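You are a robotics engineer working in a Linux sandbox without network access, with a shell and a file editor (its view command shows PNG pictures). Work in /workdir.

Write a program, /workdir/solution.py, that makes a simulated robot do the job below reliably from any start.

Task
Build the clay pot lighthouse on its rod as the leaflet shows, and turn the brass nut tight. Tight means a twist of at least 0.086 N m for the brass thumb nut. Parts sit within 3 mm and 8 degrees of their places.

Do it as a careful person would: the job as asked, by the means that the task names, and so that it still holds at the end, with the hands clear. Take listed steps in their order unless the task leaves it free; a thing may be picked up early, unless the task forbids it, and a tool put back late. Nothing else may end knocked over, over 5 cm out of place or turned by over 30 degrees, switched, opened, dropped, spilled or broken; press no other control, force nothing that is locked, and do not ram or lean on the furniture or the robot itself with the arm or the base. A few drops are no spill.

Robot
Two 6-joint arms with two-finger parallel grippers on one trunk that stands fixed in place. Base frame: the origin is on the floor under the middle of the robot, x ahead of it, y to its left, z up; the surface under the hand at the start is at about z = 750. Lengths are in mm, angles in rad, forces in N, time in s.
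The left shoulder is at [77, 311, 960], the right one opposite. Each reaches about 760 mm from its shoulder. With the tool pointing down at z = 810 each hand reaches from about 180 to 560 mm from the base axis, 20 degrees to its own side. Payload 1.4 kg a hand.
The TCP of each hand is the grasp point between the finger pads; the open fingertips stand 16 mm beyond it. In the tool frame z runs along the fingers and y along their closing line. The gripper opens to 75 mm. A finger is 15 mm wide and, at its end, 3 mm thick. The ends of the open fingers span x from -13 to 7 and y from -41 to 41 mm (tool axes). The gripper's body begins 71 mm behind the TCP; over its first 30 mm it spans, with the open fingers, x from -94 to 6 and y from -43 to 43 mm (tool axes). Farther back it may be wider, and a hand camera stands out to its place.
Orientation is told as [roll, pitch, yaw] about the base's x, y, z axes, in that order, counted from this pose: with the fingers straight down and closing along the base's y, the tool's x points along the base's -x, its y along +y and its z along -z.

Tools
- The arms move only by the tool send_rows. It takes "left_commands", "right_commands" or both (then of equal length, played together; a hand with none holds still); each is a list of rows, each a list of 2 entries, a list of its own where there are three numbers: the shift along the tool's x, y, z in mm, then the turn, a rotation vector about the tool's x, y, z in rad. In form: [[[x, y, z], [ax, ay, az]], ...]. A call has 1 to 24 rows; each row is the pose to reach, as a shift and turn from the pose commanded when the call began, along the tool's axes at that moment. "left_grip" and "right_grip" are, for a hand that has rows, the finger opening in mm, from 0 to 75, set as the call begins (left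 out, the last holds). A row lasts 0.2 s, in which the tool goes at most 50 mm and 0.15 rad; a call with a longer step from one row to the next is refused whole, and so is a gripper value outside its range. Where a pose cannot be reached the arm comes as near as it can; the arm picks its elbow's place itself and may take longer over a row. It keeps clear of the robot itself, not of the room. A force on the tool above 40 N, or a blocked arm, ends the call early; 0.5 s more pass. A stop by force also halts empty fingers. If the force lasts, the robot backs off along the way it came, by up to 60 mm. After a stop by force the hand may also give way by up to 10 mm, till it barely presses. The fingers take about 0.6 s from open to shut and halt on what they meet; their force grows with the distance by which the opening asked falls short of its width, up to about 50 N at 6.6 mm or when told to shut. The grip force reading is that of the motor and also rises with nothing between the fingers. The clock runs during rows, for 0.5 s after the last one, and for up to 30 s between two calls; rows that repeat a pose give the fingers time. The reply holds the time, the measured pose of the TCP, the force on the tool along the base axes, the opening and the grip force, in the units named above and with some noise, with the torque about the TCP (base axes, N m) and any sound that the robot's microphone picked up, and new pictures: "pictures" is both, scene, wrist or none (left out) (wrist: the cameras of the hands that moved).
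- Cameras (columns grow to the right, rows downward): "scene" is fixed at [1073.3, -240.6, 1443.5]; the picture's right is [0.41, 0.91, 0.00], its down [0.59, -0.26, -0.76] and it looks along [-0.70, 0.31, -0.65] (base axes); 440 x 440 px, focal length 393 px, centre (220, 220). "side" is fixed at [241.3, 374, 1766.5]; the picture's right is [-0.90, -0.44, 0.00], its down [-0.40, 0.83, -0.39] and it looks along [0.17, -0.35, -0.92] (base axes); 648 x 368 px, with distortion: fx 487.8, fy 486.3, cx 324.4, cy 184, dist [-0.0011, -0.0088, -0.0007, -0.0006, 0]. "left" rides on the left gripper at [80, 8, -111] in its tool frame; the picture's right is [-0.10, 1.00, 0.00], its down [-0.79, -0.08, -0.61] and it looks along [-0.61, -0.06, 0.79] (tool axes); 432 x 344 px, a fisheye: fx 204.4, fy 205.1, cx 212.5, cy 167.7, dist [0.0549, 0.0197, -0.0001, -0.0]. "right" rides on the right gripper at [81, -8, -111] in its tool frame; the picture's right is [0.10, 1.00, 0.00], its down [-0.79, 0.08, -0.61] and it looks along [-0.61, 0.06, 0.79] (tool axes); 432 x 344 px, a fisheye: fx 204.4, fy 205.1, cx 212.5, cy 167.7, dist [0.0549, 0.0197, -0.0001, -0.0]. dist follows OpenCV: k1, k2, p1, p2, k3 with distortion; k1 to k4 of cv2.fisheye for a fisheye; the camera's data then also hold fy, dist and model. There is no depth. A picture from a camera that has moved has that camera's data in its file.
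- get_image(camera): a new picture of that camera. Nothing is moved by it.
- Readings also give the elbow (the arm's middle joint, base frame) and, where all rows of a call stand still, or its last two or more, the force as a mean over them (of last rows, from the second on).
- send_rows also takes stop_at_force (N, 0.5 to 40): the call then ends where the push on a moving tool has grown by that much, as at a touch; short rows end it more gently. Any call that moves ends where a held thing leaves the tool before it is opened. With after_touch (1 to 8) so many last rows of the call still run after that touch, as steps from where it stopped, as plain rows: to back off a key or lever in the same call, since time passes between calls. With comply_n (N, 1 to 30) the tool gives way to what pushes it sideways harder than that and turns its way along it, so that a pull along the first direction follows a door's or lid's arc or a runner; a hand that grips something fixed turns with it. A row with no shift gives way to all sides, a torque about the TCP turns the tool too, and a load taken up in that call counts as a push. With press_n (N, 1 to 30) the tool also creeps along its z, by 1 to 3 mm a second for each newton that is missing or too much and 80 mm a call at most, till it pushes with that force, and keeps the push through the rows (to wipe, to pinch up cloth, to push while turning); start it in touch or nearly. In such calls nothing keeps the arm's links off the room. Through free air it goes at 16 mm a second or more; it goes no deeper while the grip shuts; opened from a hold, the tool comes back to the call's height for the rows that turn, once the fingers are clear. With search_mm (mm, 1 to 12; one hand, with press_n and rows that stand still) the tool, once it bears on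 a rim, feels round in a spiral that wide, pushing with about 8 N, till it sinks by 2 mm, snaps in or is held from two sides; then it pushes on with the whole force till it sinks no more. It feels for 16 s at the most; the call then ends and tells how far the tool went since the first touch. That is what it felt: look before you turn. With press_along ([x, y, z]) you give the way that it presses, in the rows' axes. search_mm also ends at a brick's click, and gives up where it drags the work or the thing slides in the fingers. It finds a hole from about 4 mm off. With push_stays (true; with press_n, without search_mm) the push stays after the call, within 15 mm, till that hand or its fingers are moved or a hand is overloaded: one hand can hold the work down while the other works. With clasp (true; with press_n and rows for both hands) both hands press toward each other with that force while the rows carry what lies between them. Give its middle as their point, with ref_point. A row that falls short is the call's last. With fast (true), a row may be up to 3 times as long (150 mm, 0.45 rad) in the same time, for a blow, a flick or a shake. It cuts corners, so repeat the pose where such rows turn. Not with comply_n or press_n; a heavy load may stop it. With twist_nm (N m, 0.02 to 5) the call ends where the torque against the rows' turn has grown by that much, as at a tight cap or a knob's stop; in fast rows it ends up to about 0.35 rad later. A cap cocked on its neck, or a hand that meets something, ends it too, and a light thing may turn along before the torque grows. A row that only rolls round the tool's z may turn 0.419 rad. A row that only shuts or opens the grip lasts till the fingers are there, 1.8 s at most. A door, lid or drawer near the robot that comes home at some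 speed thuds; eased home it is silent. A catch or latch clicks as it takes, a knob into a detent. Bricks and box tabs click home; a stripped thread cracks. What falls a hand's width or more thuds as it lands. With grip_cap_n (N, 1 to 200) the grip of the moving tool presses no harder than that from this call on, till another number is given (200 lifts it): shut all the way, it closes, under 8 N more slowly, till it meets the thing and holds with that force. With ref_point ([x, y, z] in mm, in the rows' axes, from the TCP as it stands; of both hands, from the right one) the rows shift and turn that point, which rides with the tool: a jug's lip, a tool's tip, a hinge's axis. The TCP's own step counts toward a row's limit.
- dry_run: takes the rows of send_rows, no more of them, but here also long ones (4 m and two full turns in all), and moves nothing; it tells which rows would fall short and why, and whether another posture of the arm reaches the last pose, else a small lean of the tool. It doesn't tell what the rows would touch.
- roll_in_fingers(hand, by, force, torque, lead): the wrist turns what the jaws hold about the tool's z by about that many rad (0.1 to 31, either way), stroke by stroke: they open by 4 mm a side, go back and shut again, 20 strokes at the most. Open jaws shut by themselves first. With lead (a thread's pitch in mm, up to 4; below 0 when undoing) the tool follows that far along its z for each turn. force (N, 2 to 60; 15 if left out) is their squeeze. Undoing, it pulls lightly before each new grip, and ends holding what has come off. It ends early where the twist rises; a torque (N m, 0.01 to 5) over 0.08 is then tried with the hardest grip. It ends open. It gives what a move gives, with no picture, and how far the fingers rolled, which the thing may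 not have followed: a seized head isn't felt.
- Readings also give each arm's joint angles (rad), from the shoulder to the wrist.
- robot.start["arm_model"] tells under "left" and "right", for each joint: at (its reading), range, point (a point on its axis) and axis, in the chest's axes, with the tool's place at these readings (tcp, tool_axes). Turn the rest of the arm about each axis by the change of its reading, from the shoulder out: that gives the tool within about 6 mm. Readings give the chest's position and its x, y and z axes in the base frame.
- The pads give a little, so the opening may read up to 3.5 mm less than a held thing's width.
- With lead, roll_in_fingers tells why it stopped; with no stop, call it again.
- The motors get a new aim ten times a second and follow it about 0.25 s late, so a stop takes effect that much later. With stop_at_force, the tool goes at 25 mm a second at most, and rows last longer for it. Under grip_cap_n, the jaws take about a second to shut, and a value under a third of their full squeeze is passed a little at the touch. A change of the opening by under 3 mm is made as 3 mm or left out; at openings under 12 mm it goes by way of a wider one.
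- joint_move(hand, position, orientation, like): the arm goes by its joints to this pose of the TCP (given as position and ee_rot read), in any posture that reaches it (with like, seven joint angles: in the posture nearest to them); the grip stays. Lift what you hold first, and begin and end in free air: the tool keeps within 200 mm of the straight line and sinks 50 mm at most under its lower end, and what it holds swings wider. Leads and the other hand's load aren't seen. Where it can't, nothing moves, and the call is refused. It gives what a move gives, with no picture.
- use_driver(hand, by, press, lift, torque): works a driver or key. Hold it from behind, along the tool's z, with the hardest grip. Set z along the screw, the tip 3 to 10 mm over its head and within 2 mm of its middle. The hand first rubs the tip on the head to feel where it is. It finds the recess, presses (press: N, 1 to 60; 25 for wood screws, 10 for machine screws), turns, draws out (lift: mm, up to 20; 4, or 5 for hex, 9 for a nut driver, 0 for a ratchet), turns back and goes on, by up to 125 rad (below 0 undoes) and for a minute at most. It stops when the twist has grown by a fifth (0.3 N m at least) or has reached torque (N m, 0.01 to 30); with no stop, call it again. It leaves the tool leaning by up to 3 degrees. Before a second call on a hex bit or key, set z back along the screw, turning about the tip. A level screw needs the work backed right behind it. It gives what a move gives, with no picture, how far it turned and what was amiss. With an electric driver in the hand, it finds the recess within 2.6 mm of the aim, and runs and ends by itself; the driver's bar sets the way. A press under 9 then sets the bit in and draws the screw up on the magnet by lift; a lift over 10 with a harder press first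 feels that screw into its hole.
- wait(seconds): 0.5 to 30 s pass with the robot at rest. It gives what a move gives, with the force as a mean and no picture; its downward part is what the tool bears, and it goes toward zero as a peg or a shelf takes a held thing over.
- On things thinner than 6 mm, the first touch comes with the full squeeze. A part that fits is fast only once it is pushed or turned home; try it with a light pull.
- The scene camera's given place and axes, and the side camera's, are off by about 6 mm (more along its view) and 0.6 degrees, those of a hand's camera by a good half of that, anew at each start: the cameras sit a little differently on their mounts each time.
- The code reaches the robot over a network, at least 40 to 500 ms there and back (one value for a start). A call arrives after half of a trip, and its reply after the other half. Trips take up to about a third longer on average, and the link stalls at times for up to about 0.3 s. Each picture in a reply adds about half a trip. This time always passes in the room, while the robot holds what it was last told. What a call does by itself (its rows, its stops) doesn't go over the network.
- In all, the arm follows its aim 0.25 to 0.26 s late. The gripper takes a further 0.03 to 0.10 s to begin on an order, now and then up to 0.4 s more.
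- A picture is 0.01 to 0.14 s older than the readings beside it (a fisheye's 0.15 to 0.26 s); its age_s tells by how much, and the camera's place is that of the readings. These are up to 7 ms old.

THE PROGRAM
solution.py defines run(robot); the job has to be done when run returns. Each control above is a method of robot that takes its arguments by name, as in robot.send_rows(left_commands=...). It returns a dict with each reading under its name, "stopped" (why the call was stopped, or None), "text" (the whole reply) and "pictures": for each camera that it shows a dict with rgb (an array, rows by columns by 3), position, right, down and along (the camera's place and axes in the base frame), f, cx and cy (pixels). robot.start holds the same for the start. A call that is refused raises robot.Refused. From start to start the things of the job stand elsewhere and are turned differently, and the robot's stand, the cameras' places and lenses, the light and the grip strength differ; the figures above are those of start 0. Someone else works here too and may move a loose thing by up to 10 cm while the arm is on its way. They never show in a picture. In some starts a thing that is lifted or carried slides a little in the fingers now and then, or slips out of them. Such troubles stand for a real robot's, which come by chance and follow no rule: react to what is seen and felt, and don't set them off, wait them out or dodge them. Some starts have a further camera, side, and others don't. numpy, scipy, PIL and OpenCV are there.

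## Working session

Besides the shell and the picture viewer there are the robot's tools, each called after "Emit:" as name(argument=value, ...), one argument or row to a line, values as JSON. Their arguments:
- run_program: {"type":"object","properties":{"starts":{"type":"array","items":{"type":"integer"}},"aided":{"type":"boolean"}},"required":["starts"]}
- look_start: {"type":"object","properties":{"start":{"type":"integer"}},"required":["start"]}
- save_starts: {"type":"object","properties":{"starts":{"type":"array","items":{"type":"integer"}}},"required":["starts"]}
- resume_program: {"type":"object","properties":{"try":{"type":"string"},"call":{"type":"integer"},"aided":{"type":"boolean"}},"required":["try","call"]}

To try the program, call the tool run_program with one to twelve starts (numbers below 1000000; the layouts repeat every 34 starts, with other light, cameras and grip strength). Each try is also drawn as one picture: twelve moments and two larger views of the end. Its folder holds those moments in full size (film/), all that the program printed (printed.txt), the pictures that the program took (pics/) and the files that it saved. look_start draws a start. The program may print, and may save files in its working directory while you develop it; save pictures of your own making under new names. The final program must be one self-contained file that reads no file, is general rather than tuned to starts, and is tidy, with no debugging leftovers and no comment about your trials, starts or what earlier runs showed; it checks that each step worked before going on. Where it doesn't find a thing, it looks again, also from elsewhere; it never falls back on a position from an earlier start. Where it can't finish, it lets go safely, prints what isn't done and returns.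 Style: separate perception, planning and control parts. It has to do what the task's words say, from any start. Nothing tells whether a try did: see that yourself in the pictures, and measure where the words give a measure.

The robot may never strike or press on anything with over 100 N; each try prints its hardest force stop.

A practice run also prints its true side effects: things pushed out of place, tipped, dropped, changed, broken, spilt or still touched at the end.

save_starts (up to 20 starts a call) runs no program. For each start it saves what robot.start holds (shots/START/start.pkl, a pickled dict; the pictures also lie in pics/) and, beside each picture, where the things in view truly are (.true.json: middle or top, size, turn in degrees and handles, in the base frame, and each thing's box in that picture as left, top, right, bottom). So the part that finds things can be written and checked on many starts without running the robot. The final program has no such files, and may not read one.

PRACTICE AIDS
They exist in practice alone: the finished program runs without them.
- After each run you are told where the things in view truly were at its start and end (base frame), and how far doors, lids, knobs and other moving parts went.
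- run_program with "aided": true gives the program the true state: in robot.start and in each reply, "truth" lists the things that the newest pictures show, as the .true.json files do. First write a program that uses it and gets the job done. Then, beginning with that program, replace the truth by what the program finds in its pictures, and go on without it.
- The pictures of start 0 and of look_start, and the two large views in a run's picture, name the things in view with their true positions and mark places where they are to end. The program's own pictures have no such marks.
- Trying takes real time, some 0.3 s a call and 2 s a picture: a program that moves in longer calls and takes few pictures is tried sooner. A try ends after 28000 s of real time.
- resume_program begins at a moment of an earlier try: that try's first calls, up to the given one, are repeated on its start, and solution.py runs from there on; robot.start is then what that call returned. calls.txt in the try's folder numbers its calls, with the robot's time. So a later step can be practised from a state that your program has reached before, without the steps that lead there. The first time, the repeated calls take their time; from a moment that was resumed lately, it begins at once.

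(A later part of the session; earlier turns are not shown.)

```bash
cd /workdir && cat src/4_view.py src/5_perceive.py
```

```text
# Mean and spread of log(red / green), log(blue / green) and log(green), less those of the board.
PALETTE = {
    "white": ((0.22, 0.14, -0.1), (0.05, 0.07, 0.42)),
    "black": ((0.17, 0.19, -1.0), (0.065, 0.09, 0.35)),
    "tan": ((0.34, -0.1, -0.27), (0.06, 0.085, 0.38)),
    "brown": ((0.45, -0.1, -0.88), (0.085, 0.1, 0.33)),
    "red": ((1.13, 0.08, -1.08), (0.21, 0.12, 0.4)),
    "yellow": ((0.34, -0.88, -0.03), (0.06, 0.33, 0.42)),
    "brass": ((0.42, -0.67, -0.4), (0.1, 0.27, 0.42)),
    "blue": ((-0.12, 0.5, -0.38), (0.075, 0.11, 0.37)),
}


class View:
    """One picture with its camera model, and what can be measured in it."""

    def __init__(self, camera, picture, world, board_tones):
        self.camera, self.picture = camera + " camera", picture
        self.hand = camera if camera in HANDS else None
        if self.hand:
            world.set_reading(camera, picture_pose(picture) @ inverse(world.anchor[self.camera]))
        self.readings, self.openings = dict(world.reading), dict(world.opening)
        self.pose = world.pose(self.camera)
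        self.image = cv2.GaussianBlur(picture["rgb"].astype(np.float32), (0, 0), 0.6)
        red, green, blue = np.moveaxis(np.log(self.image + 8), 2, 0)
        self.tones = np.dstack([red - green, blue - green, green])
        self.greenness = self.image @ np.float32([-0.7, 1, -0.3])
        self.on_board = (0.7 * red + 0.3 * blue < green - 0.1) & (blue < green - 0.1) & (red < green + 0.03)
        if self.on_board.sum() > 2500 or camera not in board_tones:
            board_tones[camera] = np.median(self.tones[self.on_board], 0) if self.on_board.any() else np.zeros(3)
        self.tones -= board_tones[camera].astype(np.float32)
        across, down = (cv2.Sobel(self.image, -1, *order) / 8 for order in ((1, 0), (0, 1)))
        tensor = np.dstack([(across * across).sum(2), (across * down).sum(2), (down * down).sum(2)])
        self.tensor = cv2.GaussianBlur(tensor, (0, 0), 0.8)
        self.likeness_maps = {}
        self.mask_robot(world)

    def project(self, points, eye=None):
        eye = self.pose if eye is None else eye
        seen = (points - eye[:3, 3]) @ eye[:3, :3]
        off_axis, k = np.hypot(seen[..., 0], seen[..., 1]) + 1e-9, self.picture.get("dist")
        if self.picture.get("model") == "fisheye":
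            angle = np.arctan2(off_axis, seen[..., 2])
            flat = seen[..., :2] * (angle * np.polyval([*k[::-1], 1], angle ** 2) / off_axis)[..., None]
        else:
            flat = seen[..., :2] / np.maximum(seen[..., 2:], 1)
            if k is not None:
                square = np.minimum(np.sum(flat ** 2, -1, keepdims=True), 1.5)
                skewed = 2 * flat * (flat @ [k[3], k[2]])[..., None] + square * [k[3], k[2]]
                flat = flat * np.polyval([k[4], k[1], k[0], 1], square) + skewed
        focal = self.picture["f"], self.picture.get("fy", self.picture["f"])
        return flat * focal + (self.picture["cx"], self.picture["cy"])

    @staticmethod
    def sample(image, pixels, way=cv2.INTER_LINEAR):
        grid = pixels.reshape(len(pixels), -1, 2).astype(np.float32)
        return cv2.remap(image, grid, None, way).reshape(pixels.shape[:-1] + image.shape[2:])

    def mask_robot(self, world):
        """Note for each pixel how far it sees before the robot is in the way."""
        rows, columns = self.image.shape[:2]
        self.free = np.zeros((rows, columns), np.float32)
        self.free[4:-4, 4:-4] = np.inf
        for hand in HANDS:
            frames = world.links(hand, joints_for(SHOULDER[hand], self.readings[hand]))
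            hulls = [place(frames[-1], corners) for corners in on_fingers(FINGER_CORNERS, self.openings[hand])]
            if hand == self.hand:
                own = world.pose(hand) @ inverse(frames[-1])
                for hull in hulls + [place(frames[-1], PALM_CORNERS)]:
                    self._cover(self.project(place(own, hull)), 0)
                continue
            for hull in hulls:
                self._cover(self.project(hull), length(hull.mean(0) - self.pose[:3, 3]) - 25)
            ring = turn(Z, np.arange(10) * np.pi / 5)[:, :3, 0]
            for centre, radius in zip(*arm_balls(frames)):
                way = centre - self.pose[:3, 3]
                if way @ self.pose[:3, 2] > 0.2 * length(way):
                    self._cover(self.project(place(pose_along(way, centre), radius * ring)), length(way))
        for piece in PLATFORM_PIECES:
            if np.all((piece - self.pose[:3, 3]) @ self.pose[:3, 2] > 0):
                self._cover(self.project(piece), length(piece - self.pose[:3, 3]).max())
        if self.hand:
            v, u = np.mgrid[:rows, :columns]
            self.free[np.hypot(u - columns / 2, v - rows / 2) > 0.54 * columns] = 0

    def _cover(self, pixels, distance):
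        patch = np.zeros(self.free.shape, np.uint8)
        hull = cv2.convexHull(np.clip(pixels, -2000, 2000).round().astype(np.int32))
        cv2.polylines(cv2.fillConvexPoly(patch, hull, 1), [hull], True, 1, 2)
        self.free[(patch > 0) & (self.free > distance)] = distance

    def shows(self, points, blockers=(), eye=None):
        """Which points are in the picture and hidden neither by the robot nor by the blockers."""
        centre = (self.pose if eye is None else eye)[:3, 3]
        if not len(points):
            return np.zeros(0, bool)
        seen = self.sample(self.free, self.project(points, eye), cv2.INTER_NEAREST) > length(points - centre)
        for shape, pose in blockers:
            way, middle = unit(points - centre), place(pose, shape.middle)[0] - centre
            near = seen & (length(np.cross(way, middle)) < shape.extent)
            if near.any():
                back = inverse(pose)
                seen[near] = ~shape.hides(place(back, points[near]), place(back, centre)[0])
        return seen

    def pixel_size(self, shape, pose):
        return length(place(pose, shape.middle)[0] - self.pose[:3, 3]) / self.picture["f"]

    def outline(self, shape, pose, blockers=(), eye=None):
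        """The visible edge points of a body and their tangents, in its own frame."""
        centre = (self.pose if eye is None else eye)[:3, 3]
        points, tangents = shape.outline(place(inverse(pose), centre)[0], 2.5 * self.pixel_size(shape, pose))
        seen = self.shows(place(pose, points), blockers, eye)
        return points[seen], tangents[seen]

    def skin(self, shape, pose, blockers=()):
        """The visible points on a body's faces, and the share of the faces that they stand for."""
        points = place(pose, shape.skin(place(inverse(pose), self.pose[:3, 3])[0]))
        seen = self.shows(points, blockers)
        return points[seen], seen.mean() if len(seen) else 0.0

    def linearise(self, points, pose, eye=None):
        """The pixels of points, and their change with a nudge of the body that bears them."""
        pixels = self.project(points[:, None] + np.vstack([np.zeros(3), 0.1 * np.eye(3)]), eye)
        by_shift = np.swapaxes(pixels[:, 1:] - pixels[:, :1], 1, 2) / 0.1
        return pixels[:, 0], np.concatenate([by_shift, np.cross((points - pose[:3, 3])[:, None], by_shift)], 2)

    def edge_lines(self, outline, pose, eye=None):
        """Pixels, their change with a nudge, and outward normals of an outline."""
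        pixels, change = self.linearise(place(pose, outline[0]), pose, eye)
        along = unit(np.einsum("nij,nj->ni", change[..., :3], outline[1] @ pose[:3, :3].T))
        normals = np.c_[-along[:, 1], along[:, 0]]
        return pixels, change, normals

    def seek_edges(self, pixels, normals, window, board):
        """How far along each normal the nearest good edge lies, and how sure it is."""
        steps = np.arange(-window - 1, window + 1.01, 0.5)
        line = pixels[:, None] + normals[:, None] * steps[:, None]
        beside = normals[:, None, ::-1] * (1, -1)
        image = self.greenness[..., None] if board else self.image
        profile = sum(self.sample(image, line + k * beside, cv2.INTER_CUBIC) for k in (-1, 0, 0, 1)) / 4
        if board:
            profile = cv2.GaussianBlur(profile, (0, 1), max(window / 5, 0.1))
            slope = 2 * max(window / 8, 1) * (profile[:, :-2] - profile[:, 2:])
        else:
            slope = length(profile[:, 2:] - profile[:, :-2])
        before, here, after = slope[:, :-2], slope[:, 1:-1], slope[:, 2:]
        merit = np.minimum(here, 25) * np.exp(-(steps[2:-2] / window) ** 2) * ((here >= before) & (here > after))
        best = np.arange(len(pixels)), merit.argmax(1)
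        bend = np.minimum(before[best] - 2 * here[best] + after[best], -1e-6)
        offset = steps[2:-2][best[1]] + np.clip(0.25 * (before[best] - after[best]) / bend, -0.5, 0.5)
        return offset, np.clip((here[best] - 2.5) / 8, 0, 1) * (merit[best] > 0)

    def measure(self, shape, outline, pose, eye, window, play=0.15):
        """What the edges tell about a nudge of the body: information, pull and the share that fits."""
        pixels, change, normals = self.edge_lines(outline, pose, eye)
        centre = self.project(place(pose, shape.middle), eye)
        normals *= np.where(np.sum(normals * (pixels - centre), 1) < 0, -1, 1)[:, None]
        offset, sure = self.seek_edges(pixels, normals, window, shape is BOARD)
        # The last three unknowns are a shift and a swelling of the outline that no pose explains.
        rows = np.c_[np.einsum("ni,nij->nj", normals, change), normals, np.ones(len(pixels))]
        slack = np.diag(np.r_[np.zeros(6), 1 / np.square([play, play, 0.25])])
        noise = max(0.5, window / 4)
        weights = sure / (1 + (offset / (0.4 * window)) ** 2) ** 2 / noise ** 2
        full, pull = rows.T @ (rows * weights[:, None]) + slack, rows.T @ (weights * offset)
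        fold = full[:6, 6:] @ np.linalg.inv(full[6:, 6:])
        tolerance = np.clip(0.9 / self.pixel_size(shape, pose), 0.9, 1.8)
        fit = np.mean(np.minimum(2 * sure, 1) * np.exp(-(offset / tolerance) ** 2))
        return full[:6, :6] - fold @ full[6:, :6], pull[:6] - fold @ pull[6:], fit

    def likeness(self, colours):
        """For each pixel, how well it matches one of these colours."""
        if colours not in self.likeness_maps:
            misfit = np.min([np.square((self.tones - np.float32(mean)) / np.float32(deviation)).sum(2)
                             for mean, deviation in map(PALETTE.get, colours)], 0)
            self.likeness_maps[colours] = 1 / (1 + np.square(misfit / 7))
        return self.likeness_maps[colours]

    def rate(self, shape, colours, pose, nudges, blockers):
        """Edge support, own colour and colour round about for nudges of a body, its visible share and edge count."""
        outline, (skin, share) = self.outline(shape, pose, blockers), self.skin(shape, pose, blockers)
        ratings, count = np.zeros((3, len(nudges))), len(outline[0])
        if count < 8:
            return ratings, 0.0, count
        pixels, change, normals = self.edge_lines(outline, pose)
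        moved = pixels[:, None] + np.swapaxes(change @ nudges.T, 1, 2)
        ratings[0] = self.edge_support(moved, normals)
        if len(skin) < 3:
            return ratings, 0.0, count
        skin_pixels, skin_change = self.linearise(skin, pose)
        rim = cv2.convexHull(pixels.astype(np.float32), returnPoints=False)[:, 0]
        outward = unit(pixels[rim] - self.project(place(pose, shape.middle)))
        inside = skin_pixels[:, None] + np.swapaxes(skin_change @ nudges.T, 1, 2)
        ratings[1:] = [self.sample(self.likeness(colours), where).mean(0)
                       for where in (inside, moved[rim] + 3 * outward[:, None])]
        return ratings, share, count

    def edge_support(self, pixels, normals):
        """The mean strength of edges that run as expected, for each placing (second axis) of an outline."""
        uu, uv, vv = np.moveaxis(self.sample(self.tensor, pixels), -1, 0)
        a, b = normals[:, :1], normals[:, 1:]
        return np.mean(np.maximum(2 * (uu * a * a + 2 * uv * a * b + vv * b * b) - uu - vv, 0) / (uu + vv + 12), 0)


DEBUG = []
LOG = lambda *a: None
LEAST_MERIT, SURE_MERIT = 0.45, 0.75
STILL = np.zeros((1, 6))


class Perception:
    """Finds the things in pictures and keeps the world up to date."""

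    def __init__(self, start):
        self.world = World(start)
        self.board_tones = {}
        self.misses = dict.fromkeys(SHAPES, 0)      # pictures in a row that should have shown a body
        self.tumbled = set()

    def view(self, camera, picture):
        return View(camera, picture, self.world, self.board_tones)

    def blockers(self, but=None):
        world = self.world
        return [(shape, world.pose(name)) for name, shape in world.shape.items()
                if name != but and isinstance(shape, Solid)]

    def find_board(self, views):
        """Lay the board's outline over the green that the pictures show at its height."""
        cell = 8.0
        grid = np.stack(np.meshgrid(np.arange(0, 1000, cell), np.arange(-800, 800, cell), [BOARD_TOP]), -1)[:, :, 0]
        green = np.any([view.sample(view.on_board.astype(np.float32), view.project(grid)) > 0.5 for view in views], 0)
        points, best = grid[green], (0, None)
        for heading in np.arange(-90, 90, 1.5) * DEG:
            local = place(turn(Z, -heading), points)[:, :2]
            edges = np.arange(-1300, 1300, cell)
            counts = np.histogram2d(*local.T, (edges, edges))[0]
            covered = cv2.boxFilter(counts, -1, tuple(int(2 * half / cell) | 1 for half in BOARD_HALF[::-1]),
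                                    normalize=False, borderType=cv2.BORDER_CONSTANT)
            if covered.max() > best[0]:
                centre = edges[0] + cell * (np.argwhere(covered > 0.995 * covered.max()).mean(0) + 0.5)
                best = covered.max(), turn(Z, heading) @ shift(*centre, BOARD_TOP)
        if best[0] * cell ** 2 < np.prod(BOARD_HALF):
            return False
        self.world.put("board", best[1], spread((25, 25, 0), (0, 0, 3)), shape=BOARD)
        return True

    def _fit(self, view, name, windows, first_guess=np.zeros(6), least_fit=0.3, outline=None):
        """Fit a body's edges to the picture, and take the result in if enough of them are there."""
        world, shape, blockers = self.world, self.world.shape[name], self.blockers(name)

        def measure(pose, eye, window):
            edges = outline or view.outline(shape, pose, blockers, eye)
            if len(edges[0]) < 8:
                return np.zeros((6, 6)), np.zeros(6), 0.0
            return view.measure(shape, edges, pose, eye, window)

        fit, state, cov = world.update(name, view.camera, first_guess, measure, windows)
        if fit >= least_fit:
            world.state, world.cov = state, cov
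            view.pose = world.pose(view.camera)
        return fit

    def fit_fingers(self, hand, pictures):
        """Learn where a hand's camera sits from its open fingers, which stay sharp in the mean picture."""
< truncated lines 268-281 >
...line = view.outline(BOARD, pose)
        if len(outline[0]) < 20:
            return 0.0
        change = view.edge_lines(outline, pose)[1]
        doubt = np.sqrt(np.einsum("nij,jk,nik->n", change, world.doubt("board", view.camera), change).max())
        windows = [w for w in (48, 32, 22, 15, 10, 7, 5, 3) if w < 2.5 * doubt] + [3, 2, 2]
        return self._fit(view, "board", windows, least_fit=0.4)

    def fit_body(self, view, name):
        """Look for a body near where it is expected; None if the picture cannot show it."""
        world, shape = self.world, self.world.shape[name]
        pose, doubt = world.pose(name), world.doubt(name, view.camera)
        pixel, change = view.linearise(place(pose, shape.middle), pose)
        if not np.all(np.abs(pixel[0] - np.array(view.free.shape[::-1]) / 2) < view.free.shape[::-1]):
            return None
        scatter = change[0] @ doubt @ change[0].T
        deviations, axes = np.linalg.eigh(scatter + 0.1 * np.eye(2))
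        counts = np.clip(np.ceil(3.5 * np.sqrt(deviations)), 1, 24).astype(int)
        steps = np.array(list(itertools.product(*(np.linspace(-3.5, 3.5, 2 * n + 1) for n in counts))))
        nudges = (steps * np.sqrt(deviations)) @ axes.T @ np.linalg.solve(scatter + 0.1 * np.eye(2), change[0] @ doubt)
        (edges, own, around), share, count = view.rate(shape, COLOURS[name], pose, nudges, self.blockers(name))
        large = count >= 30      # then the edges alone can tell, whatever shade does to the colours
        if share < 0.2 and not large:
            return None
        best = np.argmax(edges + 0.5 * (own - around) - 0.01 * np.sum(steps ** 2, 1))
        swing = np.sqrt(np.trace(doubt[3:, 3:])) * shape.extent / view.pixel_size(shape, pose)
        windows = [w for w in (8, 6, 4) if w < 2 * swing] + [3, 2, 2]
        least = 0.4 if own[best] > 0.3 else 0.58
        found = (large or own[best] > 0.3) and self._fit(view, name, windows, nudges[best], least) >= least
        if DEBUG: DEBUG.append((name, view.camera, share, edges[best], own[best], around[best], found))
        return found if found or share > 0.7 else None

    def track(self, view, first=()):
        """Take in all that a picture shows; gives the names of the bodies seen."""
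        world, seen = self.world, set()
        self.fit_board(view)
        bodies = [name for name in COLOURS if name in world.shape and (world.parent[name] != BASE or name in first)]
        for name in sorted(bodies, key=lambda name: name not in first):
            found = self.fit_body(view, name)
            if found is not None:
                self.misses[name] = 0 if found else self.misses[name] + 1
            if found:
                seen.add(name)
        return seen

    def ground(self, point):
        """The height of the top under a point, and the way out over the board's nearest edge."""
        board = self.world.pose("board")
        local = place(inverse(board), point)[0, :2]
        beyond = np.abs(local) - BOARD_HALF
        side = beyond.argmax()
        return TABLE_TOP if beyond[side] > 0 else BOARD_TOP, abs(beyond[side]), np.sign(local[side]) * board[:3, side]

    def spots(self, name, shape, views, count):
        """Places on and round the board where the views agree on a patch of the body's colour."""
        cell, reach, board = 3.0, BOARD_HALF + 130, self.world.pose("board")
        flat = np.dstack(np.meshgrid(np.arange(-reach[0], reach[0], cell), np.arange(-reach[1], reach[1], cell)))
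        off_board = np.clip(np.max(np.abs(flat) - BOARD_HALF, -1) / shape.radius, 0, 1)
        heights = min(shape.height / 2 - 2, shape.radius) - (BOARD_TOP - TABLE_TOP) * off_board
        grid = place(board, np.dstack([flat, heights]))
        votes, weights = np.zeros(grid.shape[:2]), np.zeros(grid.shape[:2])
        for view in views:
            eye = view.pose[:3, 3]
            pixels, distance = view.project(grid), length(grid - eye)
            weight = (view.sample(view.free, pixels, cv2.INTER_NEAREST) > distance) * view.picture["f"] / distance
            vote = view.sample(view.likeness(COLOURS[name][:1]), pixels)
            # A colour that is common beside the board tells little there.
            behind = eye + (grid - eye) * (eye[2] - BOARD_TOP) / (eye[2] - grid[..., 2:])
            beside = np.any(np.abs(place(inverse(board), behind)[..., :2]) > BOARD_HALF - 2, -1)
            if np.any(beside & (weight > 0)):
                vote[beside] *= (1 - vote[beside & (weight > 0)].mean()) ** 2
            votes, weights = votes + weight * vote, weights + weight
        votes /= weights + 0.15
        inner, outer = (cv2.GaussianBlur(votes, (0, 0), k * shape.radius / cell) for k in (0.4, 1.3))
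        patch, spots = (inner - 0.9 * outer) * (grid[..., 0] > PLATFORM_FRONT + 5), []
        for other in self.world.shape.keys() & COLOURS.keys() - {name}:
            if self.world.parent[other] is None:
                patch[SHAPES[other].distance(place(inverse(self.world.pose(other)), grid)) < 3] = 0
        for _ in range(count):
            best = np.unravel_index(patch.argmax(), patch.shape)
            if patch[best] < 0.06:
                break
            spots.append(grid[best])
            patch[length(grid - grid[best]) < shape.radius + 12] = 0
        return spots

    def attitudes(self, name, shape, spot):
        """Poses in which a body could rest at a spot, each with its freedom and how unusual it is."""
        top, to_edge, outward = self.ground(spot)
        at_edge = to_edge < 1.3 * shape.extent and name != BASE
        reversible = name in REVERSIBLE
        leans = [lean for lean in shape.resting_leans() if name != BASE and 0 < lean < (2 if reversible else 4)]
        options = [(0.0, 0.0, top, 0.0)]
        rare = 0.04 if at_edge or top < BOARD_TOP or name in self.tumbled else 0.15
        for lean in leans:
            headings = np.arange(0, 180 if reversible else 360, 22.5) if lean < 3.1 else [0]
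            overturned = (lean > 2.1) * (0.12 if name in self.tumbled else 0.25)
            options += [(lean, heading * DEG, top, rare + overturned) for heading in headings]
        if at_edge:
            heading = np.arctan2(outward[1], outward[0])
            options.append((0.0, 0.0, BOARD_TOP + TABLE_TOP - top, 0.02))
            options += [(lean * DEG, heading, TABLE_TOP, 0.03) for lean in (13, 22, 33, 45, 65)]
        for lean, heading, top, unusual in options:
            axis = turn(Z, heading)[:3, :3] @ (np.sin(lean), 0, np.cos(lean))
            pose = pose_along(axis, (*spot[:2], top + shape.depth(lean))) @ shift(*-shape.middle)
            lying = 0.1 < lean < 3.1
            if at_edge and lean > 0:
                freedom = spread(4, (9, 9, 9))
            else:
                freedom = spread((5, 5, 3 if lying else 0.4), (1, 1, 12) if lying else 0.2)
            yield pose, freedom, unusual

    def _merit(self, name, shape, pose, views, blockers, nudges=None):
        """How well a pose, or each nudge of it, explains the views, of which some may be blocked."""
        merits, weights = [], []
        for view in views:
            (edges, own, around), share, count = view.rate(shape, COLOURS[name], pose, STILL if nudges is None else nudges, blockers)
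            if nudges is None and share > 0:
                edges = (edges + view.measure(shape, view.outline(shape, pose, blockers), pose, view.pose, 2)[2]) / 2
            merits.append(edges * np.minimum(own / 0.6 + np.clip(count / 100 - 0.3, 0, 0.8), 1) + 0.5 * (own - around))
            weights.append(share / view.pixel_size(shape, pose) * (0.4 + max(merits[-1].max(), 0)))
        return np.dot(weights, merits) / (sum(weights) + 0.02)

    def _settle_pose(self, shape, guess, freedom, views, blockers):
        """Fit one pose to the edges of several views whose cameras are known."""
        pose, prior = guess, np.diag(1 / np.square(freedom + 1e-6))
        for window in (4, 3, 2, 2):
            information, pull = prior.copy(), -prior @ difference(pose, guess)
            for view in views:
                outline = view.outline(shape, pose, blockers)
                if len(outline[0]) >= 8:
                    more, harder, _ = view.measure(shape, outline, pose, view.pose, window, play=0.6)
                    information, pull = information + more, pull + harder
            pose = nudged(pose, np.linalg.solve(information, pull))
        return pose

    def examine(self, name, attitudes, views):
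        """The merit, pose and freedom of the best of these ways for a body to be; the first is the usual one."""
        shape, blockers, usual = SHAPES[name], self.blockers(name), attitudes[0][0]
        worth = [view.skin(shape, usual, blockers)[1] / view.pixel_size(shape, usual) for view in views]
        views = [views[k] for k in np.argsort(worth)[::-1][:6] if worth[k] > 0]
        if not views:
            return 0.0, usual, RESTING_SPREAD
        steps = np.arange(-1, 1.001, 1 / round(2 + 0.3 * shape.radius)) * (5 + 0.7 * shape.radius)
        nudges = np.array([(x, y, 0, 0, 0, 0) for x in steps for y in steps])
        tried = []
        for pose, freedom, unusual in attitudes:
            merits = self._merit(name, shape, pose, views, blockers, nudges)
            tried.append((merits.max() - unusual, nudged(pose, nudges[merits.argmax()]), freedom, unusual))
            if tried[0][0] > 1.1 or len(tried) > 1 and max(entry[0] for entry in tried) < 0.15:
                break
        results = []
        for _, guess, freedom, unusual in sorted(tried[1:], key=lambda entry: -entry[0])[:3] + tried[:1]:
            pose = self._settle_pose(shape, guess, freedom, views, blockers)
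            results.append((self._merit(name, shape, pose, views, blockers)[0] - unusual, pose, freedom))
        return max(results, key=lambda entry: entry[0])

    def _offers(self, name, views):
        """The merit, pose and freedom of each place at which a body might be."""
        part = self.world.due()
        if part and part.name == name and name in self.tumbled:
            base = self.world.pose(BASE)
            yield self.examine(name, [(base @ shift(z=part.seat), spread((1.5, 1.5, 3), 2), 0.05)], views)
            if part.bore or part is NUT:       # these may rest on the rod's tip
                yield self.examine(name, [(base @ shift(z=ROD_TOP - part.bore), spread(5, 10), 0.1)], views)
        for spot in self.spots(name, SHAPES[name], views, 6):
            offer = self.examine(name, list(self.attitudes(name, SHAPES[name], spot)), views)
            yield offer
            if offer[0] > 1.0:
                return

    def search(self, names, views, least=LEAST_MERIT):
        """Find bodies on or near the board; a known one moves only to a sure place. Gives the names found."""
        world, found = self.world, set()
        known = {name: world.shape.pop(name) for name in names if name in world.shape}
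        offers = [(name, *offer) for name in names for offer in self._offers(name, views)]
        if DEBUG: DEBUG.append(offers)
        LOG("offers", [(name[:9], [round(offer[1], 2) for offer in offers if offer[0] == name]) for name in names])
        for name, merit, pose, freedom in sorted(offers, key=lambda offer: -offer[1]):
            middle = place(pose, SHAPES[name].middle)
            taken = any(SHAPES[other].distance(place(inverse(world.pose(other)), middle)) < 4 for other in found)
            if name not in found and not taken and merit > (SURE_MERIT if name in known else least):
                self._accept(name, pose, freedom)
                found.add(name)
        world.shape.update(known)
        self.misses.update(dict.fromkeys(names, 0))
        return found

    def _accept(self, name, pose, freedom):
        part, parent = self.world.due(), None
        if part and part.name == name:
            miss = (inverse(self.world.pose(BASE)) @ pose)[:3, 3] - (0, 0, part.seat + 2)
            parent = BASE if length(miss) < 7 else None
        self.world.put(name, pose, np.minimum(freedom, spread(2.5, 6)), parent, STAND if name == BASE else SHAPES[name])
        self.misses[name] = 0

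    def lose(self, name):
        """Note that a part is not where it was thought to be, and may have fallen over."""
        self.world.forget(name)
        self.tumbled.add(name)

    def astray(self):
        """The loose bodies that are missing, or that the pictures keep failing to show."""
        return [name for name in SHAPES
                if name not in self.world.shape or self.world.parent[name] is None and self.misses[name] >= 3]

    def confirm(self, name, near_view, other_views):
        """Check from near by that a part is there, and how it stands or lies."""
        world, shape = self.world, SHAPES[name]
        pose = world.pose(name)
        middle = place(pose, shape.middle)[0]
        attitudes = list(self.attitudes(name, shape, middle))
        if pose[2, 2] < 0.99 or middle[2] > BOARD_TOP + 60:
            attitudes.insert(1, (pose, spread(3, 6), 0.05))
        merit, best, freedom = self.examine(name, attitudes, [near_view] + other_views)
        near_merit = self._merit(name, shape, best, [near_view], self.blockers(name))[0]
        LOG(f"confirm {name} merit {merit:.2f} near {near_merit:.2f} axis {best[:3, 2].round(2)} was {pose[:3, 2].round(2)} off {(place(best, shape.middle)[0] - middle).round(1)}")
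        if near_merit < LEAST_MERIT:
            return False
        same_way = best[:3, 2] @ pose[:3, 2]
        if (abs(same_way) if name in REVERSIBLE else same_way) < np.cos(7 * DEG) or self.misses[name] or length(place(best, shape.middle)[0] - middle) > 5:
            self._accept(name, best, freedom)
            self.fit_body(near_view, name)
        return True

    def learn_arm(self, views):
        """Learn an arm's errors from the board; one view alone can mislead, so each has a turn at being the first."""
        world, outcomes = self.world, []
        hand, now, state, cov = views[0].hand, dict(world.reading), world.state, world.cov
        for first in range(len(views)):
            world.state, world.cov, world.reading, total = state.copy(), cov.copy(), dict(now), 0.0
            for view in views[first:] + views[:first]:
                self.revisit(view)
                total += self.fit_board(view)
            world.set_reading(hand, now[hand])
            outcomes.append((total, world.state, world.cov))
        LOG("learn", hand, [round(outcome[0], 2) for outcome in outcomes])
        _, world.state, world.cov = max(outcomes, key=lambda outcome: outcome[0])

    def calibrate(self, views):
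        """Take in the board and the bodies of earlier pictures."""
        now = dict(self.world.reading)
        self.world.cov *= 2      # the same pictures may have been taken in before
        for view in views:
            self.revisit(view)
            self.track(view)
        for hand in HANDS:
            self.world.set_reading(hand, now[hand])
```

```bash
cd /workdir && sed -n 55,85p src/5_perceive.py; sed -n 318,330p src/5_perceive.py; cat src/6_plan.py
```

```text
        fit, state, cov = world.update(name, view.camera, first_guess, measure, windows)
        if fit >= least_fit:
            world.state, world.cov = state, cov
            view.pose = world.pose(view.camera)
        return fit

    def fit_fingers(self, hand, pictures):
        """Learn where a hand's camera sits from its open fingers, which stay sharp in the mean picture."""
        view = self.view(hand, {**pictures[-1], "rgb": np.mean([picture["rgb"] for picture in pictures], 0)})
        return self._fit(view, hand + " fingers", (12, 9, 7, 5, 3, 2, 2), least_fit=0.6,
                         outline=OPEN_FINGERS.outline(None, 3.0))

    def revisit(self, view):
        """Put the world back to the readings at which the picture was taken."""
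        if view.hand:
            self.world.set_reading(view.hand, view.readings[view.hand])
        view.pose = self.world.pose(view.camera)

    def fit_board(self, view):
        world = self.world
        pose = world.pose("board")
        outline = view.outline(BOARD, pose)
        if len(outline[0]) < 20:
            return 0.0
        change = view.edge_lines(outline, pose)[1]
        doubt = np.sqrt(np.einsum("nij,jk,nik->n", change, world.doubt("board", view.camera), change).max())
        windows = [w for w in (48, 32, 22, 15, 10, 7, 5, 3) if w < 2.5 * doubt] + [3, 2, 2]
        return self._fit(view, "board", windows, least_fit=0.4)

    def fit_body(self, view, name):
        now = dict(self.world.reading)
        self.world.cov *= 2      # the same pictures may have been taken in before
        for view in views:
            self.revisit(view)
            self.track(view)
        for hand in HANDS:
            self.world.set_reading(hand, now[hand])


# =============================================================================
# Planning
# =============================================================================

HOVER = 55.0           # the hand looks at a part from this far before it takes it
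LIFT = 45.0
TRAVEL_MARGIN = 24.0
ARMS_APART = 45.0      # the robot stops an arm that comes nearer to the other
PAW = np.array([(-20, 15, -25), (-20, -15, -25)], float)     # or with these points of the hand
PAW_RADIUS = 31.0                                            # nearer than this to its platform
FLIP = turn(X, np.pi)
NUT_HOLD = shift(-3.5, 0, 14) @ attitude(0, 42 * DEG)


class Space:
    """All that one arm has to keep clear of, with its fingers at one opening."""

    def __init__(self, world, hand, opening, ignore=(), other_joints=None, floor=None, fingers=True, tight=False):
        self.world, self.hand, self.floor = world, hand, floor
        balls = np.vstack(on_fingers(FINGER_BALLS, opening)) if fingers else np.zeros((0, 4))
        self.tips = np.flatnonzero(balls[:, 2] >= 0)
        board = world.pose("board")
        self.to_board = inverse(board)
        self.things = [(box, inverse(board @ shift(x=20 * tight) @ pose)) for box, pose in SURROUNDINGS]
        self.things += [(PLATFORM, np.eye(4))] + [(ARM_FOOT, inverse(SHOULDER[side])) for side in HANDS]
        for name in world.shape.keys() & SHAPES.keys() - set(ignore):
            shape, pose = SHAPES[name], world.pose(name)
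            if world.parent[name] == hand:
                balls = np.vstack([balls, np.r_[place(inverse(world.pose(hand)) @ pose, shape.middle)[0], shape.extent]])
            else:
                self.things += [(shape, inverse(pose))] + [(ROD, inverse(pose))] * (name == BASE)
        self.balls, self.other = balls, None
        if other_joints is not None:
            frames = world.links(OTHER[hand], np.reshape(other_joints, (-1, 6)))
            centres, radii = arm_balls(frames)
            paw = place(frames[-1], np.array([(-8, 0, -5), (-20, 30, -38), (-20, -30, -38)], float))
            self.other = (np.concatenate([centres, paw], 1).reshape(-1, 3),
                          np.tile(np.r_[radii, 42, 32, 32], len(paw)) + ARMS_APART)

    def gaps(self, joints):
        """The distance to each obstacle (last axis); the fingertips may come 9 mm nearer to the ground."""
        frames = self.world.links(self.hand, joints)
        centres, radii = arm_balls(frames)
        points = np.concatenate([place(frames[-1], self.balls[:, :3]), centres[..., 4:, :]], -2)
        radii = np.r_[self.balls[:, 3], radii[4:]]
        ground = np.minimum(points[..., 2] - (self.floor or TABLE_TOP), BOARD_SLAB.distance(place(self.to_board, points)))
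        ground[..., self.tips] += 9
        gaps = [ground] + [shape.distance(place(to_thing, points)) for shape, to_thing in self.things]
        if self.other is not None:
            centres, others = self.other
            squares = np.sum(points ** 2, -1)[..., None] + np.sum(centres ** 2, 1) - 2 * points @ centres.T
            gaps.append(np.min(np.sqrt(np.abs(squares)) - others, -1))
        paw = PLATFORM.distance(place(link_frames(SHOULDER[self.hand], joints)[-1], PAW)) - PAW_RADIUS
        return np.stack([np.min(gap - radii, -1) for gap in gaps] + [paw.min(-1)], -1)

    def clearance(self, joints):
        return self.gaps(joints).min(-1)

    def cost(self, tools, wanted=14.0, least=3.0):
        """For sequences of tool poses (last axis but two): inf if unfit, else a cost for tight spots."""
        joints = self.world.solve(self.hand, tools)
        room = joint_room(joints).min(-1)
        cost = np.where(room > 0.04, np.square(np.maximum(0.3 - room, 0) / 0.12), np.inf)
        fit = np.isfinite(cost)
        if fit.any():
            gap = self.clearance(joints[fit]).min(-1)
            cost[fit] += np.where(gap > least, np.square(np.maximum(wanted - gap, 0) / 4), np.inf)
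        return cost

    def route(self, start, goal):
        """Joint waypoints from start to goal: the shortest clear way over a set of spare poses."""
        ends = self.world.links(self.hand, np.array([start, goal]))[-1]
        at_ends = self.gaps(np.array([start, goal])) - 1

        def is_clear(joints):
            """Near an end, the way may pass about as close to a thing as that end does."""
            from_ends = length(self.world.links(self.hand, joints)[-1][..., None, :3, 3] - ends[:, :3, 3])
            needed = np.minimum(np.min(at_ends + 0.2 * from_ends[..., None] - 2 * (from_ends[..., None] > 1), -2), TRAVEL_MARGIN)
            return np.all(self.gaps(joints) >= needed, -1)

        spare = [shift(z=up) @ end @ shift(z=-back) for end in ends for up in (0, 50, 120, 200) for back in (0, 50, 110)]
        spare += [shift(x, y * SIDE[self.hand], z) @ attitude(heading * SIDE[self.hand] * DEG, 42 * DEG)
                  for x, y, z, heading in itertools.product((340, 430, 510), (-40, 90, 220, 350, 480), (900, 1000, 1080), (-40, 10))]
        spare = self.world.solve(self.hand, np.array(spare))
        spare = spare[joint_room(spare) > 0.06]
        nodes = np.vstack([start, goal, spare[is_clear(spare)]])
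        spans = length((nodes[:, None] - nodes) * (450, 400, 330, 200, 170, 110))
        graph, checked = spans + 40, set()
        for _ in range(400):
            before = dijkstra(graph, indices=0, return_predecessors=True)[1]
            if before[1] < 0:
                break
            way = [1]
            while way[0] != 0:
                way.insert(0, before[way[0]])
            for a, b in set(zip(way, way[1:])) - checked:
                if not is_clear(np.linspace(nodes[a], nodes[b], int(spans[a, b] / 12) + 3)).all():
                    graph[a, b] = graph[b, a] = 0
                    break
                checked.add((a, b))
            else:
                return nodes[way]
        return None


@dataclass
class Grasp:
    part: Part
    hand: str
    pose: np.ndarray       # the part's; one with like ends may be taken as standing on its other end
    hold: np.ndarray       # the tool's pose in the part's frame
    width: float           # of the part between the fingers
    opening: float         # of the fingers on their way down
    cost: float
    set_down: np.ndarray = None    # where the part is to be left, if it is not built in at once

    @property
    def tool(self):
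        return self.pose @ self.hold

    def on(self, pose):
        """The same grasp on the part at a newly seen pose."""
        if self.part.reversible and pose[:3, 2] @ self.pose[:3, 2] < 0:
            pose = pose @ turned_over(self.part)
        return replace(self, pose=spun_like(pose, self.pose))


def turned_over(part):
    return shift(z=part.shape.height) @ FLIP


def open_width(width, tight=False):
    return min(width + (17 if tight else 28), FULL_OPENING)


def is_endwise(hold):
    """Whether the fingers close along the part's axis."""
    return abs(hold[2, 1]) > 0.7


def squared_up(part, held):
    """The pose in the hand into which the closing fingers bring a part."""
    axis = held[:3, 2] * ((0, 1, 0) if is_endwise(inverse(held)) else (1, 0, 1))
    return pose_along(axis, place(held, part.shape.middle)[0] * (1, 0, 1)) @ shift(*-part.shape.middle)


def hover_over(tool):
    """The pose from which the hand comes down on a grasp."""
    pose = tool.copy()
    pose[..., :3, 3] += HOVER * unit((0, 0, 1.6) - tool[..., :3, 2])
    return pose


def backed_off(tool, distance=60.0):
    """The pose to which the open hand draws back from the rod."""
    pose = tool.copy()
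    pose[..., :3, 3] += (0, 0, 14) - distance * unit(tool[..., :3, 2] * (1, 1, 0))
    return pose


def rod_heights(part):
    """Heights of the part's foot over the board: clear over the rod, just before it enters, and home."""
    return ROD_TOP + 20 + part.shape.extent - part.shape.height / 2, ROD_TOP + 5 - part.bore, part.seat


class Planner:
    """Chooses grasps, ways and places to look from."""

    HEADINGS = np.arange(-180, 180, 7.5) * DEG

    def __init__(self, world):
        self.world = world
        self.failed = []      # grasps that have not worked; others are tried first

    def on_rod(self, height, spin, hold):
        """The tool's pose when the part that it holds is on the rod's axis."""
        return shift(*self.world.pose(BASE)[:2, 3], BOARD_TOP + height) @ turn(Z, spin) @ hold

    def hold_of(self, hand, part):
        """The tool's pose in the held part's frame, turned so that the hand heads along its x."""
        hold = inverse(self.world.pose(part.name)) @ self.world.pose(hand)
        return turn(Z, np.pi / 2 - np.arctan2(hold[1, 1], hold[0, 1])) @ hold

    def lowest_on_rod(self, hand, part, spin):
        """The least height of a held part's foot at which the hand clears the rod, and the tool's pose there."""
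        heights = part.seat + np.arange(1.5, 30, 2)
        tools = np.array([self.on_rod(height, spin, self.hold_of(hand, part)) for height in heights])
        space = Space(self.world, hand, part.width, ignore=[part.name], fingers=False)
        clear = np.isfinite(space.cost(tools[:, None], least=0.5))
        # The fingers stay over wider parts below, in which they might catch as they open.
        for below in self.world.parts_on(BASE):
            if below.shape.profile[-1, 0] > part.width / 2:
                clear &= place(tools, FINGER_CORNERS)[..., 2].min(-1) > BOARD_TOP + below.seat + below.shape.height + 7
        lowest = clear.argmax() if clear.any() else -1
        return heights[lowest], tools[lowest]

    def mount_poses(self, part, spin, hold, short=0.0):
        """The tool's poses over the rod, on its way down to so far short of the seat, and drawn back."""
        top, entry, seat = rod_heights(part)
        end = max(min(seat + short, entry - 17), seat)
        poses = [self.on_rod(height, spin, hold) for height in (top, entry, (entry + end) / 2, end)]
        return np.stack(poses + [backed_off(poses[-1])], -3)

    def mount_spin(self, hand, part, hold):
        """The best turn about the rod for a held part, how far short of its seat it is let go, and the cost."""
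        space = Space(self.world, hand, part.width, ignore=[part.name], fingers=False)
        for short in (0, 8, 16, 26):
            poses = self.mount_poses(part, self.HEADINGS, hold, short)
            cost = space.cost(poses, wanted=8, least=1.5) + short / 4
            if np.isfinite(cost.min()):
                break
        # The other hand's camera judges best what this one's cannot if the two look across each other.
        ahead = unit(poses[:, 0, :2, 2])
        from_other = unit(self.world.pose(BASE)[:2, 3] - SHOULDER[OTHER[hand]][:2, 3])
        cost += 3 * np.square(np.maximum(ahead @ from_other, 0))
        if part is NUT:
            for ahead in (3, 6, 9):
                cost += 3 * np.isinf(np.roll(cost, ahead))
        return self.HEADINGS[cost.argmin()], short, cost.min()

    @staticmethod
    def _holds(part):
        """Widths at which a part can be held, each with holds and their costs; the spin about its axis is left open."""
        backs = (0, 4, 8, 11)

        def across(leans, grip):
            for lean, back in itertools.product(leans, backs):
                cosine, sine = np.cos(lean * DEG), np.sin(lean * DEG)
                height = grip + max(16 - back, 0) * max(cosine, 0) + 6.5 * sine
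                cost = min(((lean - part.lean) / 9) ** 2, 4 + abs(lean - part.lean) / 15) + (back / 6) ** 2
                yield shift(z=height) @ attitude(0, lean * DEG) @ shift(z=-back), cost

        yield part.width, list(across(np.r_[4:28:8, 28:76:4, 80:112:8], part.grip))
        yield 2 * part.shape.radius - 1, list(across(np.r_[112:176:8], part.reversible * (part.shape.height / 2 - 6)))
        if part.reversible:
            endwise = shift(*part.shape.middle) @ turn(X, np.pi / 2)
            yield part.shape.height, [(endwise @ shift(z=-back), 8 + (back / 6) ** 2) for back in backs]

    def _grasp_costs(self, hand, tools, space, tight):
        stages = np.stack([tools, hover_over(tools), shift(z=LIFT) @ tools], 1)
        wrist = np.nan_to_num(self.world.solve(hand, tools)[:, 4:])
        cost = space.cost(stages, least=4 if tight else 8) + 8 * tight
        for failed in self.failed:
            apart = length((tools - failed.tool)[:, :3].swapaxes(1, 2)) @ (0, 60, 120, 1)
            cost += 15 * np.exp(-np.square(apart / 50)) * (failed.hand == hand)
        return cost + np.square(tools[:, 2, 1] / 0.25) + 0.5 * np.sum(wrist ** 2, 1)

    def grasps(self, part, pose, tight=False):
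        """For each hand and way to hold the part, the best grasp of it at this pose; cheapest first."""
        poses, found = [pose, pose @ turned_over(part)][:1 + part.reversible], []
        for (width, ways), hand, taken in itertools.product(self._holds(part), HANDS, poses):
            holds, own_cost = map(np.array, zip(*ways))
            spun, opening = turn(Z, self.HEADINGS) @ holds[:, None], open_width(width, tight)
            tools = taken @ spun
            from_above = (tools[..., 2, 2] < -0.3) & (np.abs(tools[..., 2, 1]) < 0.5)
            if from_above.any():
                space = Space(self.world, hand, opening, ignore=[part.name], tight=tight)
                cost = np.full(from_above.shape, np.inf)
                cost[from_above] = self._grasp_costs(hand, tools[from_above], space, tight)
                found += [Grasp(part, hand, taken, spun[k, row.argmin()], width, opening, row.min() + own_cost[k])
                          for k, row in enumerate(cost) if np.isfinite(row.min())]
        if not tight and min((grasp.cost for grasp in found), default=np.inf) > 8:
            found += self.grasps(part, pose, tight=True)
        return sorted(found, key=lambda grasp: grasp.cost)

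    def direct(self, part, pose):
        """The best grasp with which the part can go straight onto the rod."""
        best = None
        for grasp in self.grasps(part, pose):
            if best and grasp.cost > best.cost:
                break
            grasp.cost += np.inf if is_endwise(grasp.hold) else self.mount_spin(grasp.hand, part, grasp.hold)[2]
            if grasp.cost < (best.cost if best else np.inf):
                best = grasp
        return best

    def free_spots(self, part):
        """Clear places on the board, those that are handy for both arms first."""
        world = self.world
        local = [(x, y, 0) for x in np.arange(-120, 121, 30) for y in np.arange(-300, 301, 30)]
        spots = place(world.pose("board"), np.array(local, float))
        gaps = np.full(len(spots), 110.0)
        for name in world.shape.keys() & SHAPES.keys() - {part.name}:
            if world.parent[name] is None:
                gaps = np.minimum(gaps, SHAPES[name].distance(place(inverse(world.pose(name)), spots)))
        reach = np.max([length(spots[:, :2] - SHOULDER[hand][:2, 3]) for hand in HANDS], 0)
        order = np.argsort(np.maximum(reach, 480) + 3 * np.maximum(370 - spots[:, 0], 0) - 1.5 * gaps)
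        return [spots[k] for k in order if gaps[k] > part.shape.extent + 30]

    def set_downs(self, grasp, spot):
        """Poses in which a held part can be left at a spot, each with its cost; upright ones first."""
        shape = grasp.part.shape
        space = Space(self.world, grasp.hand, grasp.opening, ignore=[grasp.part.name])
        for lean in [lean for lean in shape.resting_leans() if lean < 2.1]:
            for heading in (np.arange(-180, 180, 30) * DEG if lean > 0 else [0]):
                poses = (shift(*spot[:2], BOARD_TOP + shape.depth(lean)) @ turn(Z, heading) @ turn(Y, lean)
                         @ turn(Z, self.HEADINGS) @ shift(*-shape.middle))
                tools = poses @ grasp.hold
                cost = space.cost(np.stack([tools, hover_over(tools), shift(z=LIFT) @ tools], 1), least=7)
                cost += np.square(tools[:, 2, 1] / 0.25)
                if np.isfinite(cost.min()):
                    yield poses[cost.argmin()], cost.min()

    def landing(self, part, pose, hand):
        """The poses of the tool and of its part that leave the part as planned, however it sits in the fingers."""
        held = self.world.pose(part.name)
        pose = spun_like(pose, held)
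        return pose @ inverse(held) @ self.world.pose(hand), pose

    def put_aside(self, grasp):
        """The grasp with a free place at which to leave its part; None if there is none."""
        for spot in self.free_spots(grasp.part)[::2]:
            for pose, _ in self.set_downs(grasp, spot):
                return replace(grasp, set_down=pose)
        return None

    def fetch(self, part):
        """A grasp that builds the part in, or else one that moves it to where that can be done."""
        pose = self.world.pose(part.name)
        best = self.direct(part, pose)
        if best and best.cost < 14:
            return best
        grasps = self.grasps(part, pose)
        grasps = [grasp for grasp in grasps if not best or grasp.cost + 10 < best.cost]
        firsts = [grasp for hand in HANDS for grasp in [grasp for grasp in grasps if grasp.hand == hand][:2]]
        for spot, first in itertools.product(self.free_spots(part)[:24:3], firsts):
            for put, cost in sorted(self.set_downs(first, spot), key=lambda entry: entry[1])[:4]:
                second = self.direct(part, put)
                if second and first.cost + cost + second.cost + 6 < (best.cost if best else np.inf):
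                    best = replace(first, cost=first.cost + cost + second.cost + 6, set_down=put)
                    if cost + second.cost < 8:
                        return best
        return best or next(filter(None, map(self.put_aside, firsts)), None)

    def make_way(self, part):
        """A grasp that takes a close neighbour of the part away."""
        world = self.world
        gaps = {other: length(world.middle(other) - world.middle(part)) - other.shape.extent - part.shape.extent
                for other in world.parts_on(None) if other is not part}
        for other in sorted(gaps, key=gaps.get):
            if gaps[other] < 90:
                for grasp in filter(None, map(self.put_aside, self.grasps(other, world.pose(other.name))[:3])):
                    return grasp
        return None

    def survey_targets(self, reach):
        """Places all over the board, for each hand the nearest ones from one side to the other."""
        local = [(x * reach, y * reach, 0) for y in (-250, 0, 250) for x in (-95, 105)]
        places, targets = place(self.world.pose("board"), np.array(local, float)), {}
        for hand in HANDS:
            nearest = places[np.argsort(length(places - SHOULDER[hand][:3, 3]))[:5]]
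            bearings = np.arctan2(nearest[:, 1] - SHOULDER[hand][1, 3], nearest[:, 0])
            targets[hand] = nearest[np.argsort(SIDE[hand] * bearings)]
        return targets

    def viewpoints(self, hand, target, aside, distances, heights):
        """Tool poses whose camera sees the target about so far aside of the way that the fingers point."""
        heading, distance, height = np.array(list(itertools.product(self.HEADINGS[::2], distances, heights))).T
        sight = np.arctan2(distance, height)
        lean = np.clip(sight - aside, 16 * DEG, 56 * DEG)
        tools = attitude(heading, lean)
        eyes = target + np.c_[-distance * np.cos(heading), -distance * np.sin(heading), height]
        tools[:, :3, 3] = eyes - tools[:, :3, :3] @ self.world.anchor[hand + " camera"][:3, 3]
        return tools, np.hypot(distance, height) + 400 * np.abs(sight - aside - lean)

    def look_at(self, hand, target, floor, roll=0.0):
        """Poses from which to look down at a place, the nearest first."""
        tools, distance = self.viewpoints(hand, target, 14 * DEG, np.arange(60, 620, 40), np.arange(140, 440, 35))
        tools = tools @ turn(Z, roll)
        space = Space(self.world, hand, FULL_OPENING, floor=floor)
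        cost = space.cost(tools[:, None], wanted=40, least=30) + distance / 25
        return tools[np.argsort(cost)[:np.isfinite(cost).sum()]]

    def observe_from(self, hand, busy):
        """Poses from which to watch the rod's tip while the other hand works at the busy poses."""
        world, tip = self.world, place(self.world.pose(BASE), np.array([0, 0, ROD_TOP]))[0]
        tools, distance = self.viewpoints(hand, tip, 32 * DEG, np.arange(230, 560, 40), (40, 90, 140))
        space = Space(world, hand, FULL_OPENING, other_joints=world.solve(OTHER[hand], busy))
        across = np.abs(unit(tools[:, :2, 2]) @ unit(busy[0, :2, 1]))
        cost = space.cost(tools[:, None], wanted=32, least=16) + distance / np.maximum(across, 0.2) ** 2 / 60
        return tools[np.argsort(cost)[:np.isfinite(cost).sum()]]

    def rest_poses(self, hand, busy=None):
        """Poses on the arm's own side, out of the other hand's way."""
        tools = np.array([shift(x, y * SIDE[hand], 1060) @ attitude(heading * SIDE[hand] * DEG, 30 * DEG)
                          for x, y, heading in ((360, 380, -10), (330, 470, 10), (250, 560, 40))])
        others = None if busy is None else self.world.solve(OTHER[hand], busy)
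        cost = Space(self.world, hand, FULL_OPENING, other_joints=others).cost(tools[:, None], wanted=40)
        return tools[np.argsort(cost, kind="stable")[:np.isfinite(cost).sum()]]

    def _nut_sweep(self, hand):
        """The widest span of turns about the rod, from its left end to its right, that the hand can make."""
        space = Space(self.world, hand, NUT.width, ignore=[NUT.name], fingers=False)
        tools = np.stack([self.on_rod(height, self.HEADINGS, NUT_HOLD) for height in (NUT.seat - 4, ROD_TOP + 16)], 1)
        joints = self.world.solve(hand, tools)
        fit = (space.cost(tools, least=12) < 3) & np.all(np.abs(np.nan_to_num(joints[..., 4])) < 1.15, 1)
        runs = [list(group) for good, group in itertools.groupby(range(len(fit)), lambda k: fit[k]) if good]
        if not runs:
            return 0.0, 0.0
        widest = self.HEADINGS[max(runs, key=len)]
        middle, half = widest.mean(), min(np.ptp(widest) / 2, 65 * DEG)
        return middle + half, middle - half

    def nut_station(self):
        """The hand that turns the nut best, and the ends of its stroke."""
        base = self.world.pose(BASE)[:2, 3]
        stations = [(hand, *self._nut_sweep(hand)) for hand in HANDS]
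        return max(stations, key=lambda station: station[1] - station[2] - 1e-3 * length(base - SHOULDER[station[0]][:2, 3]))
```

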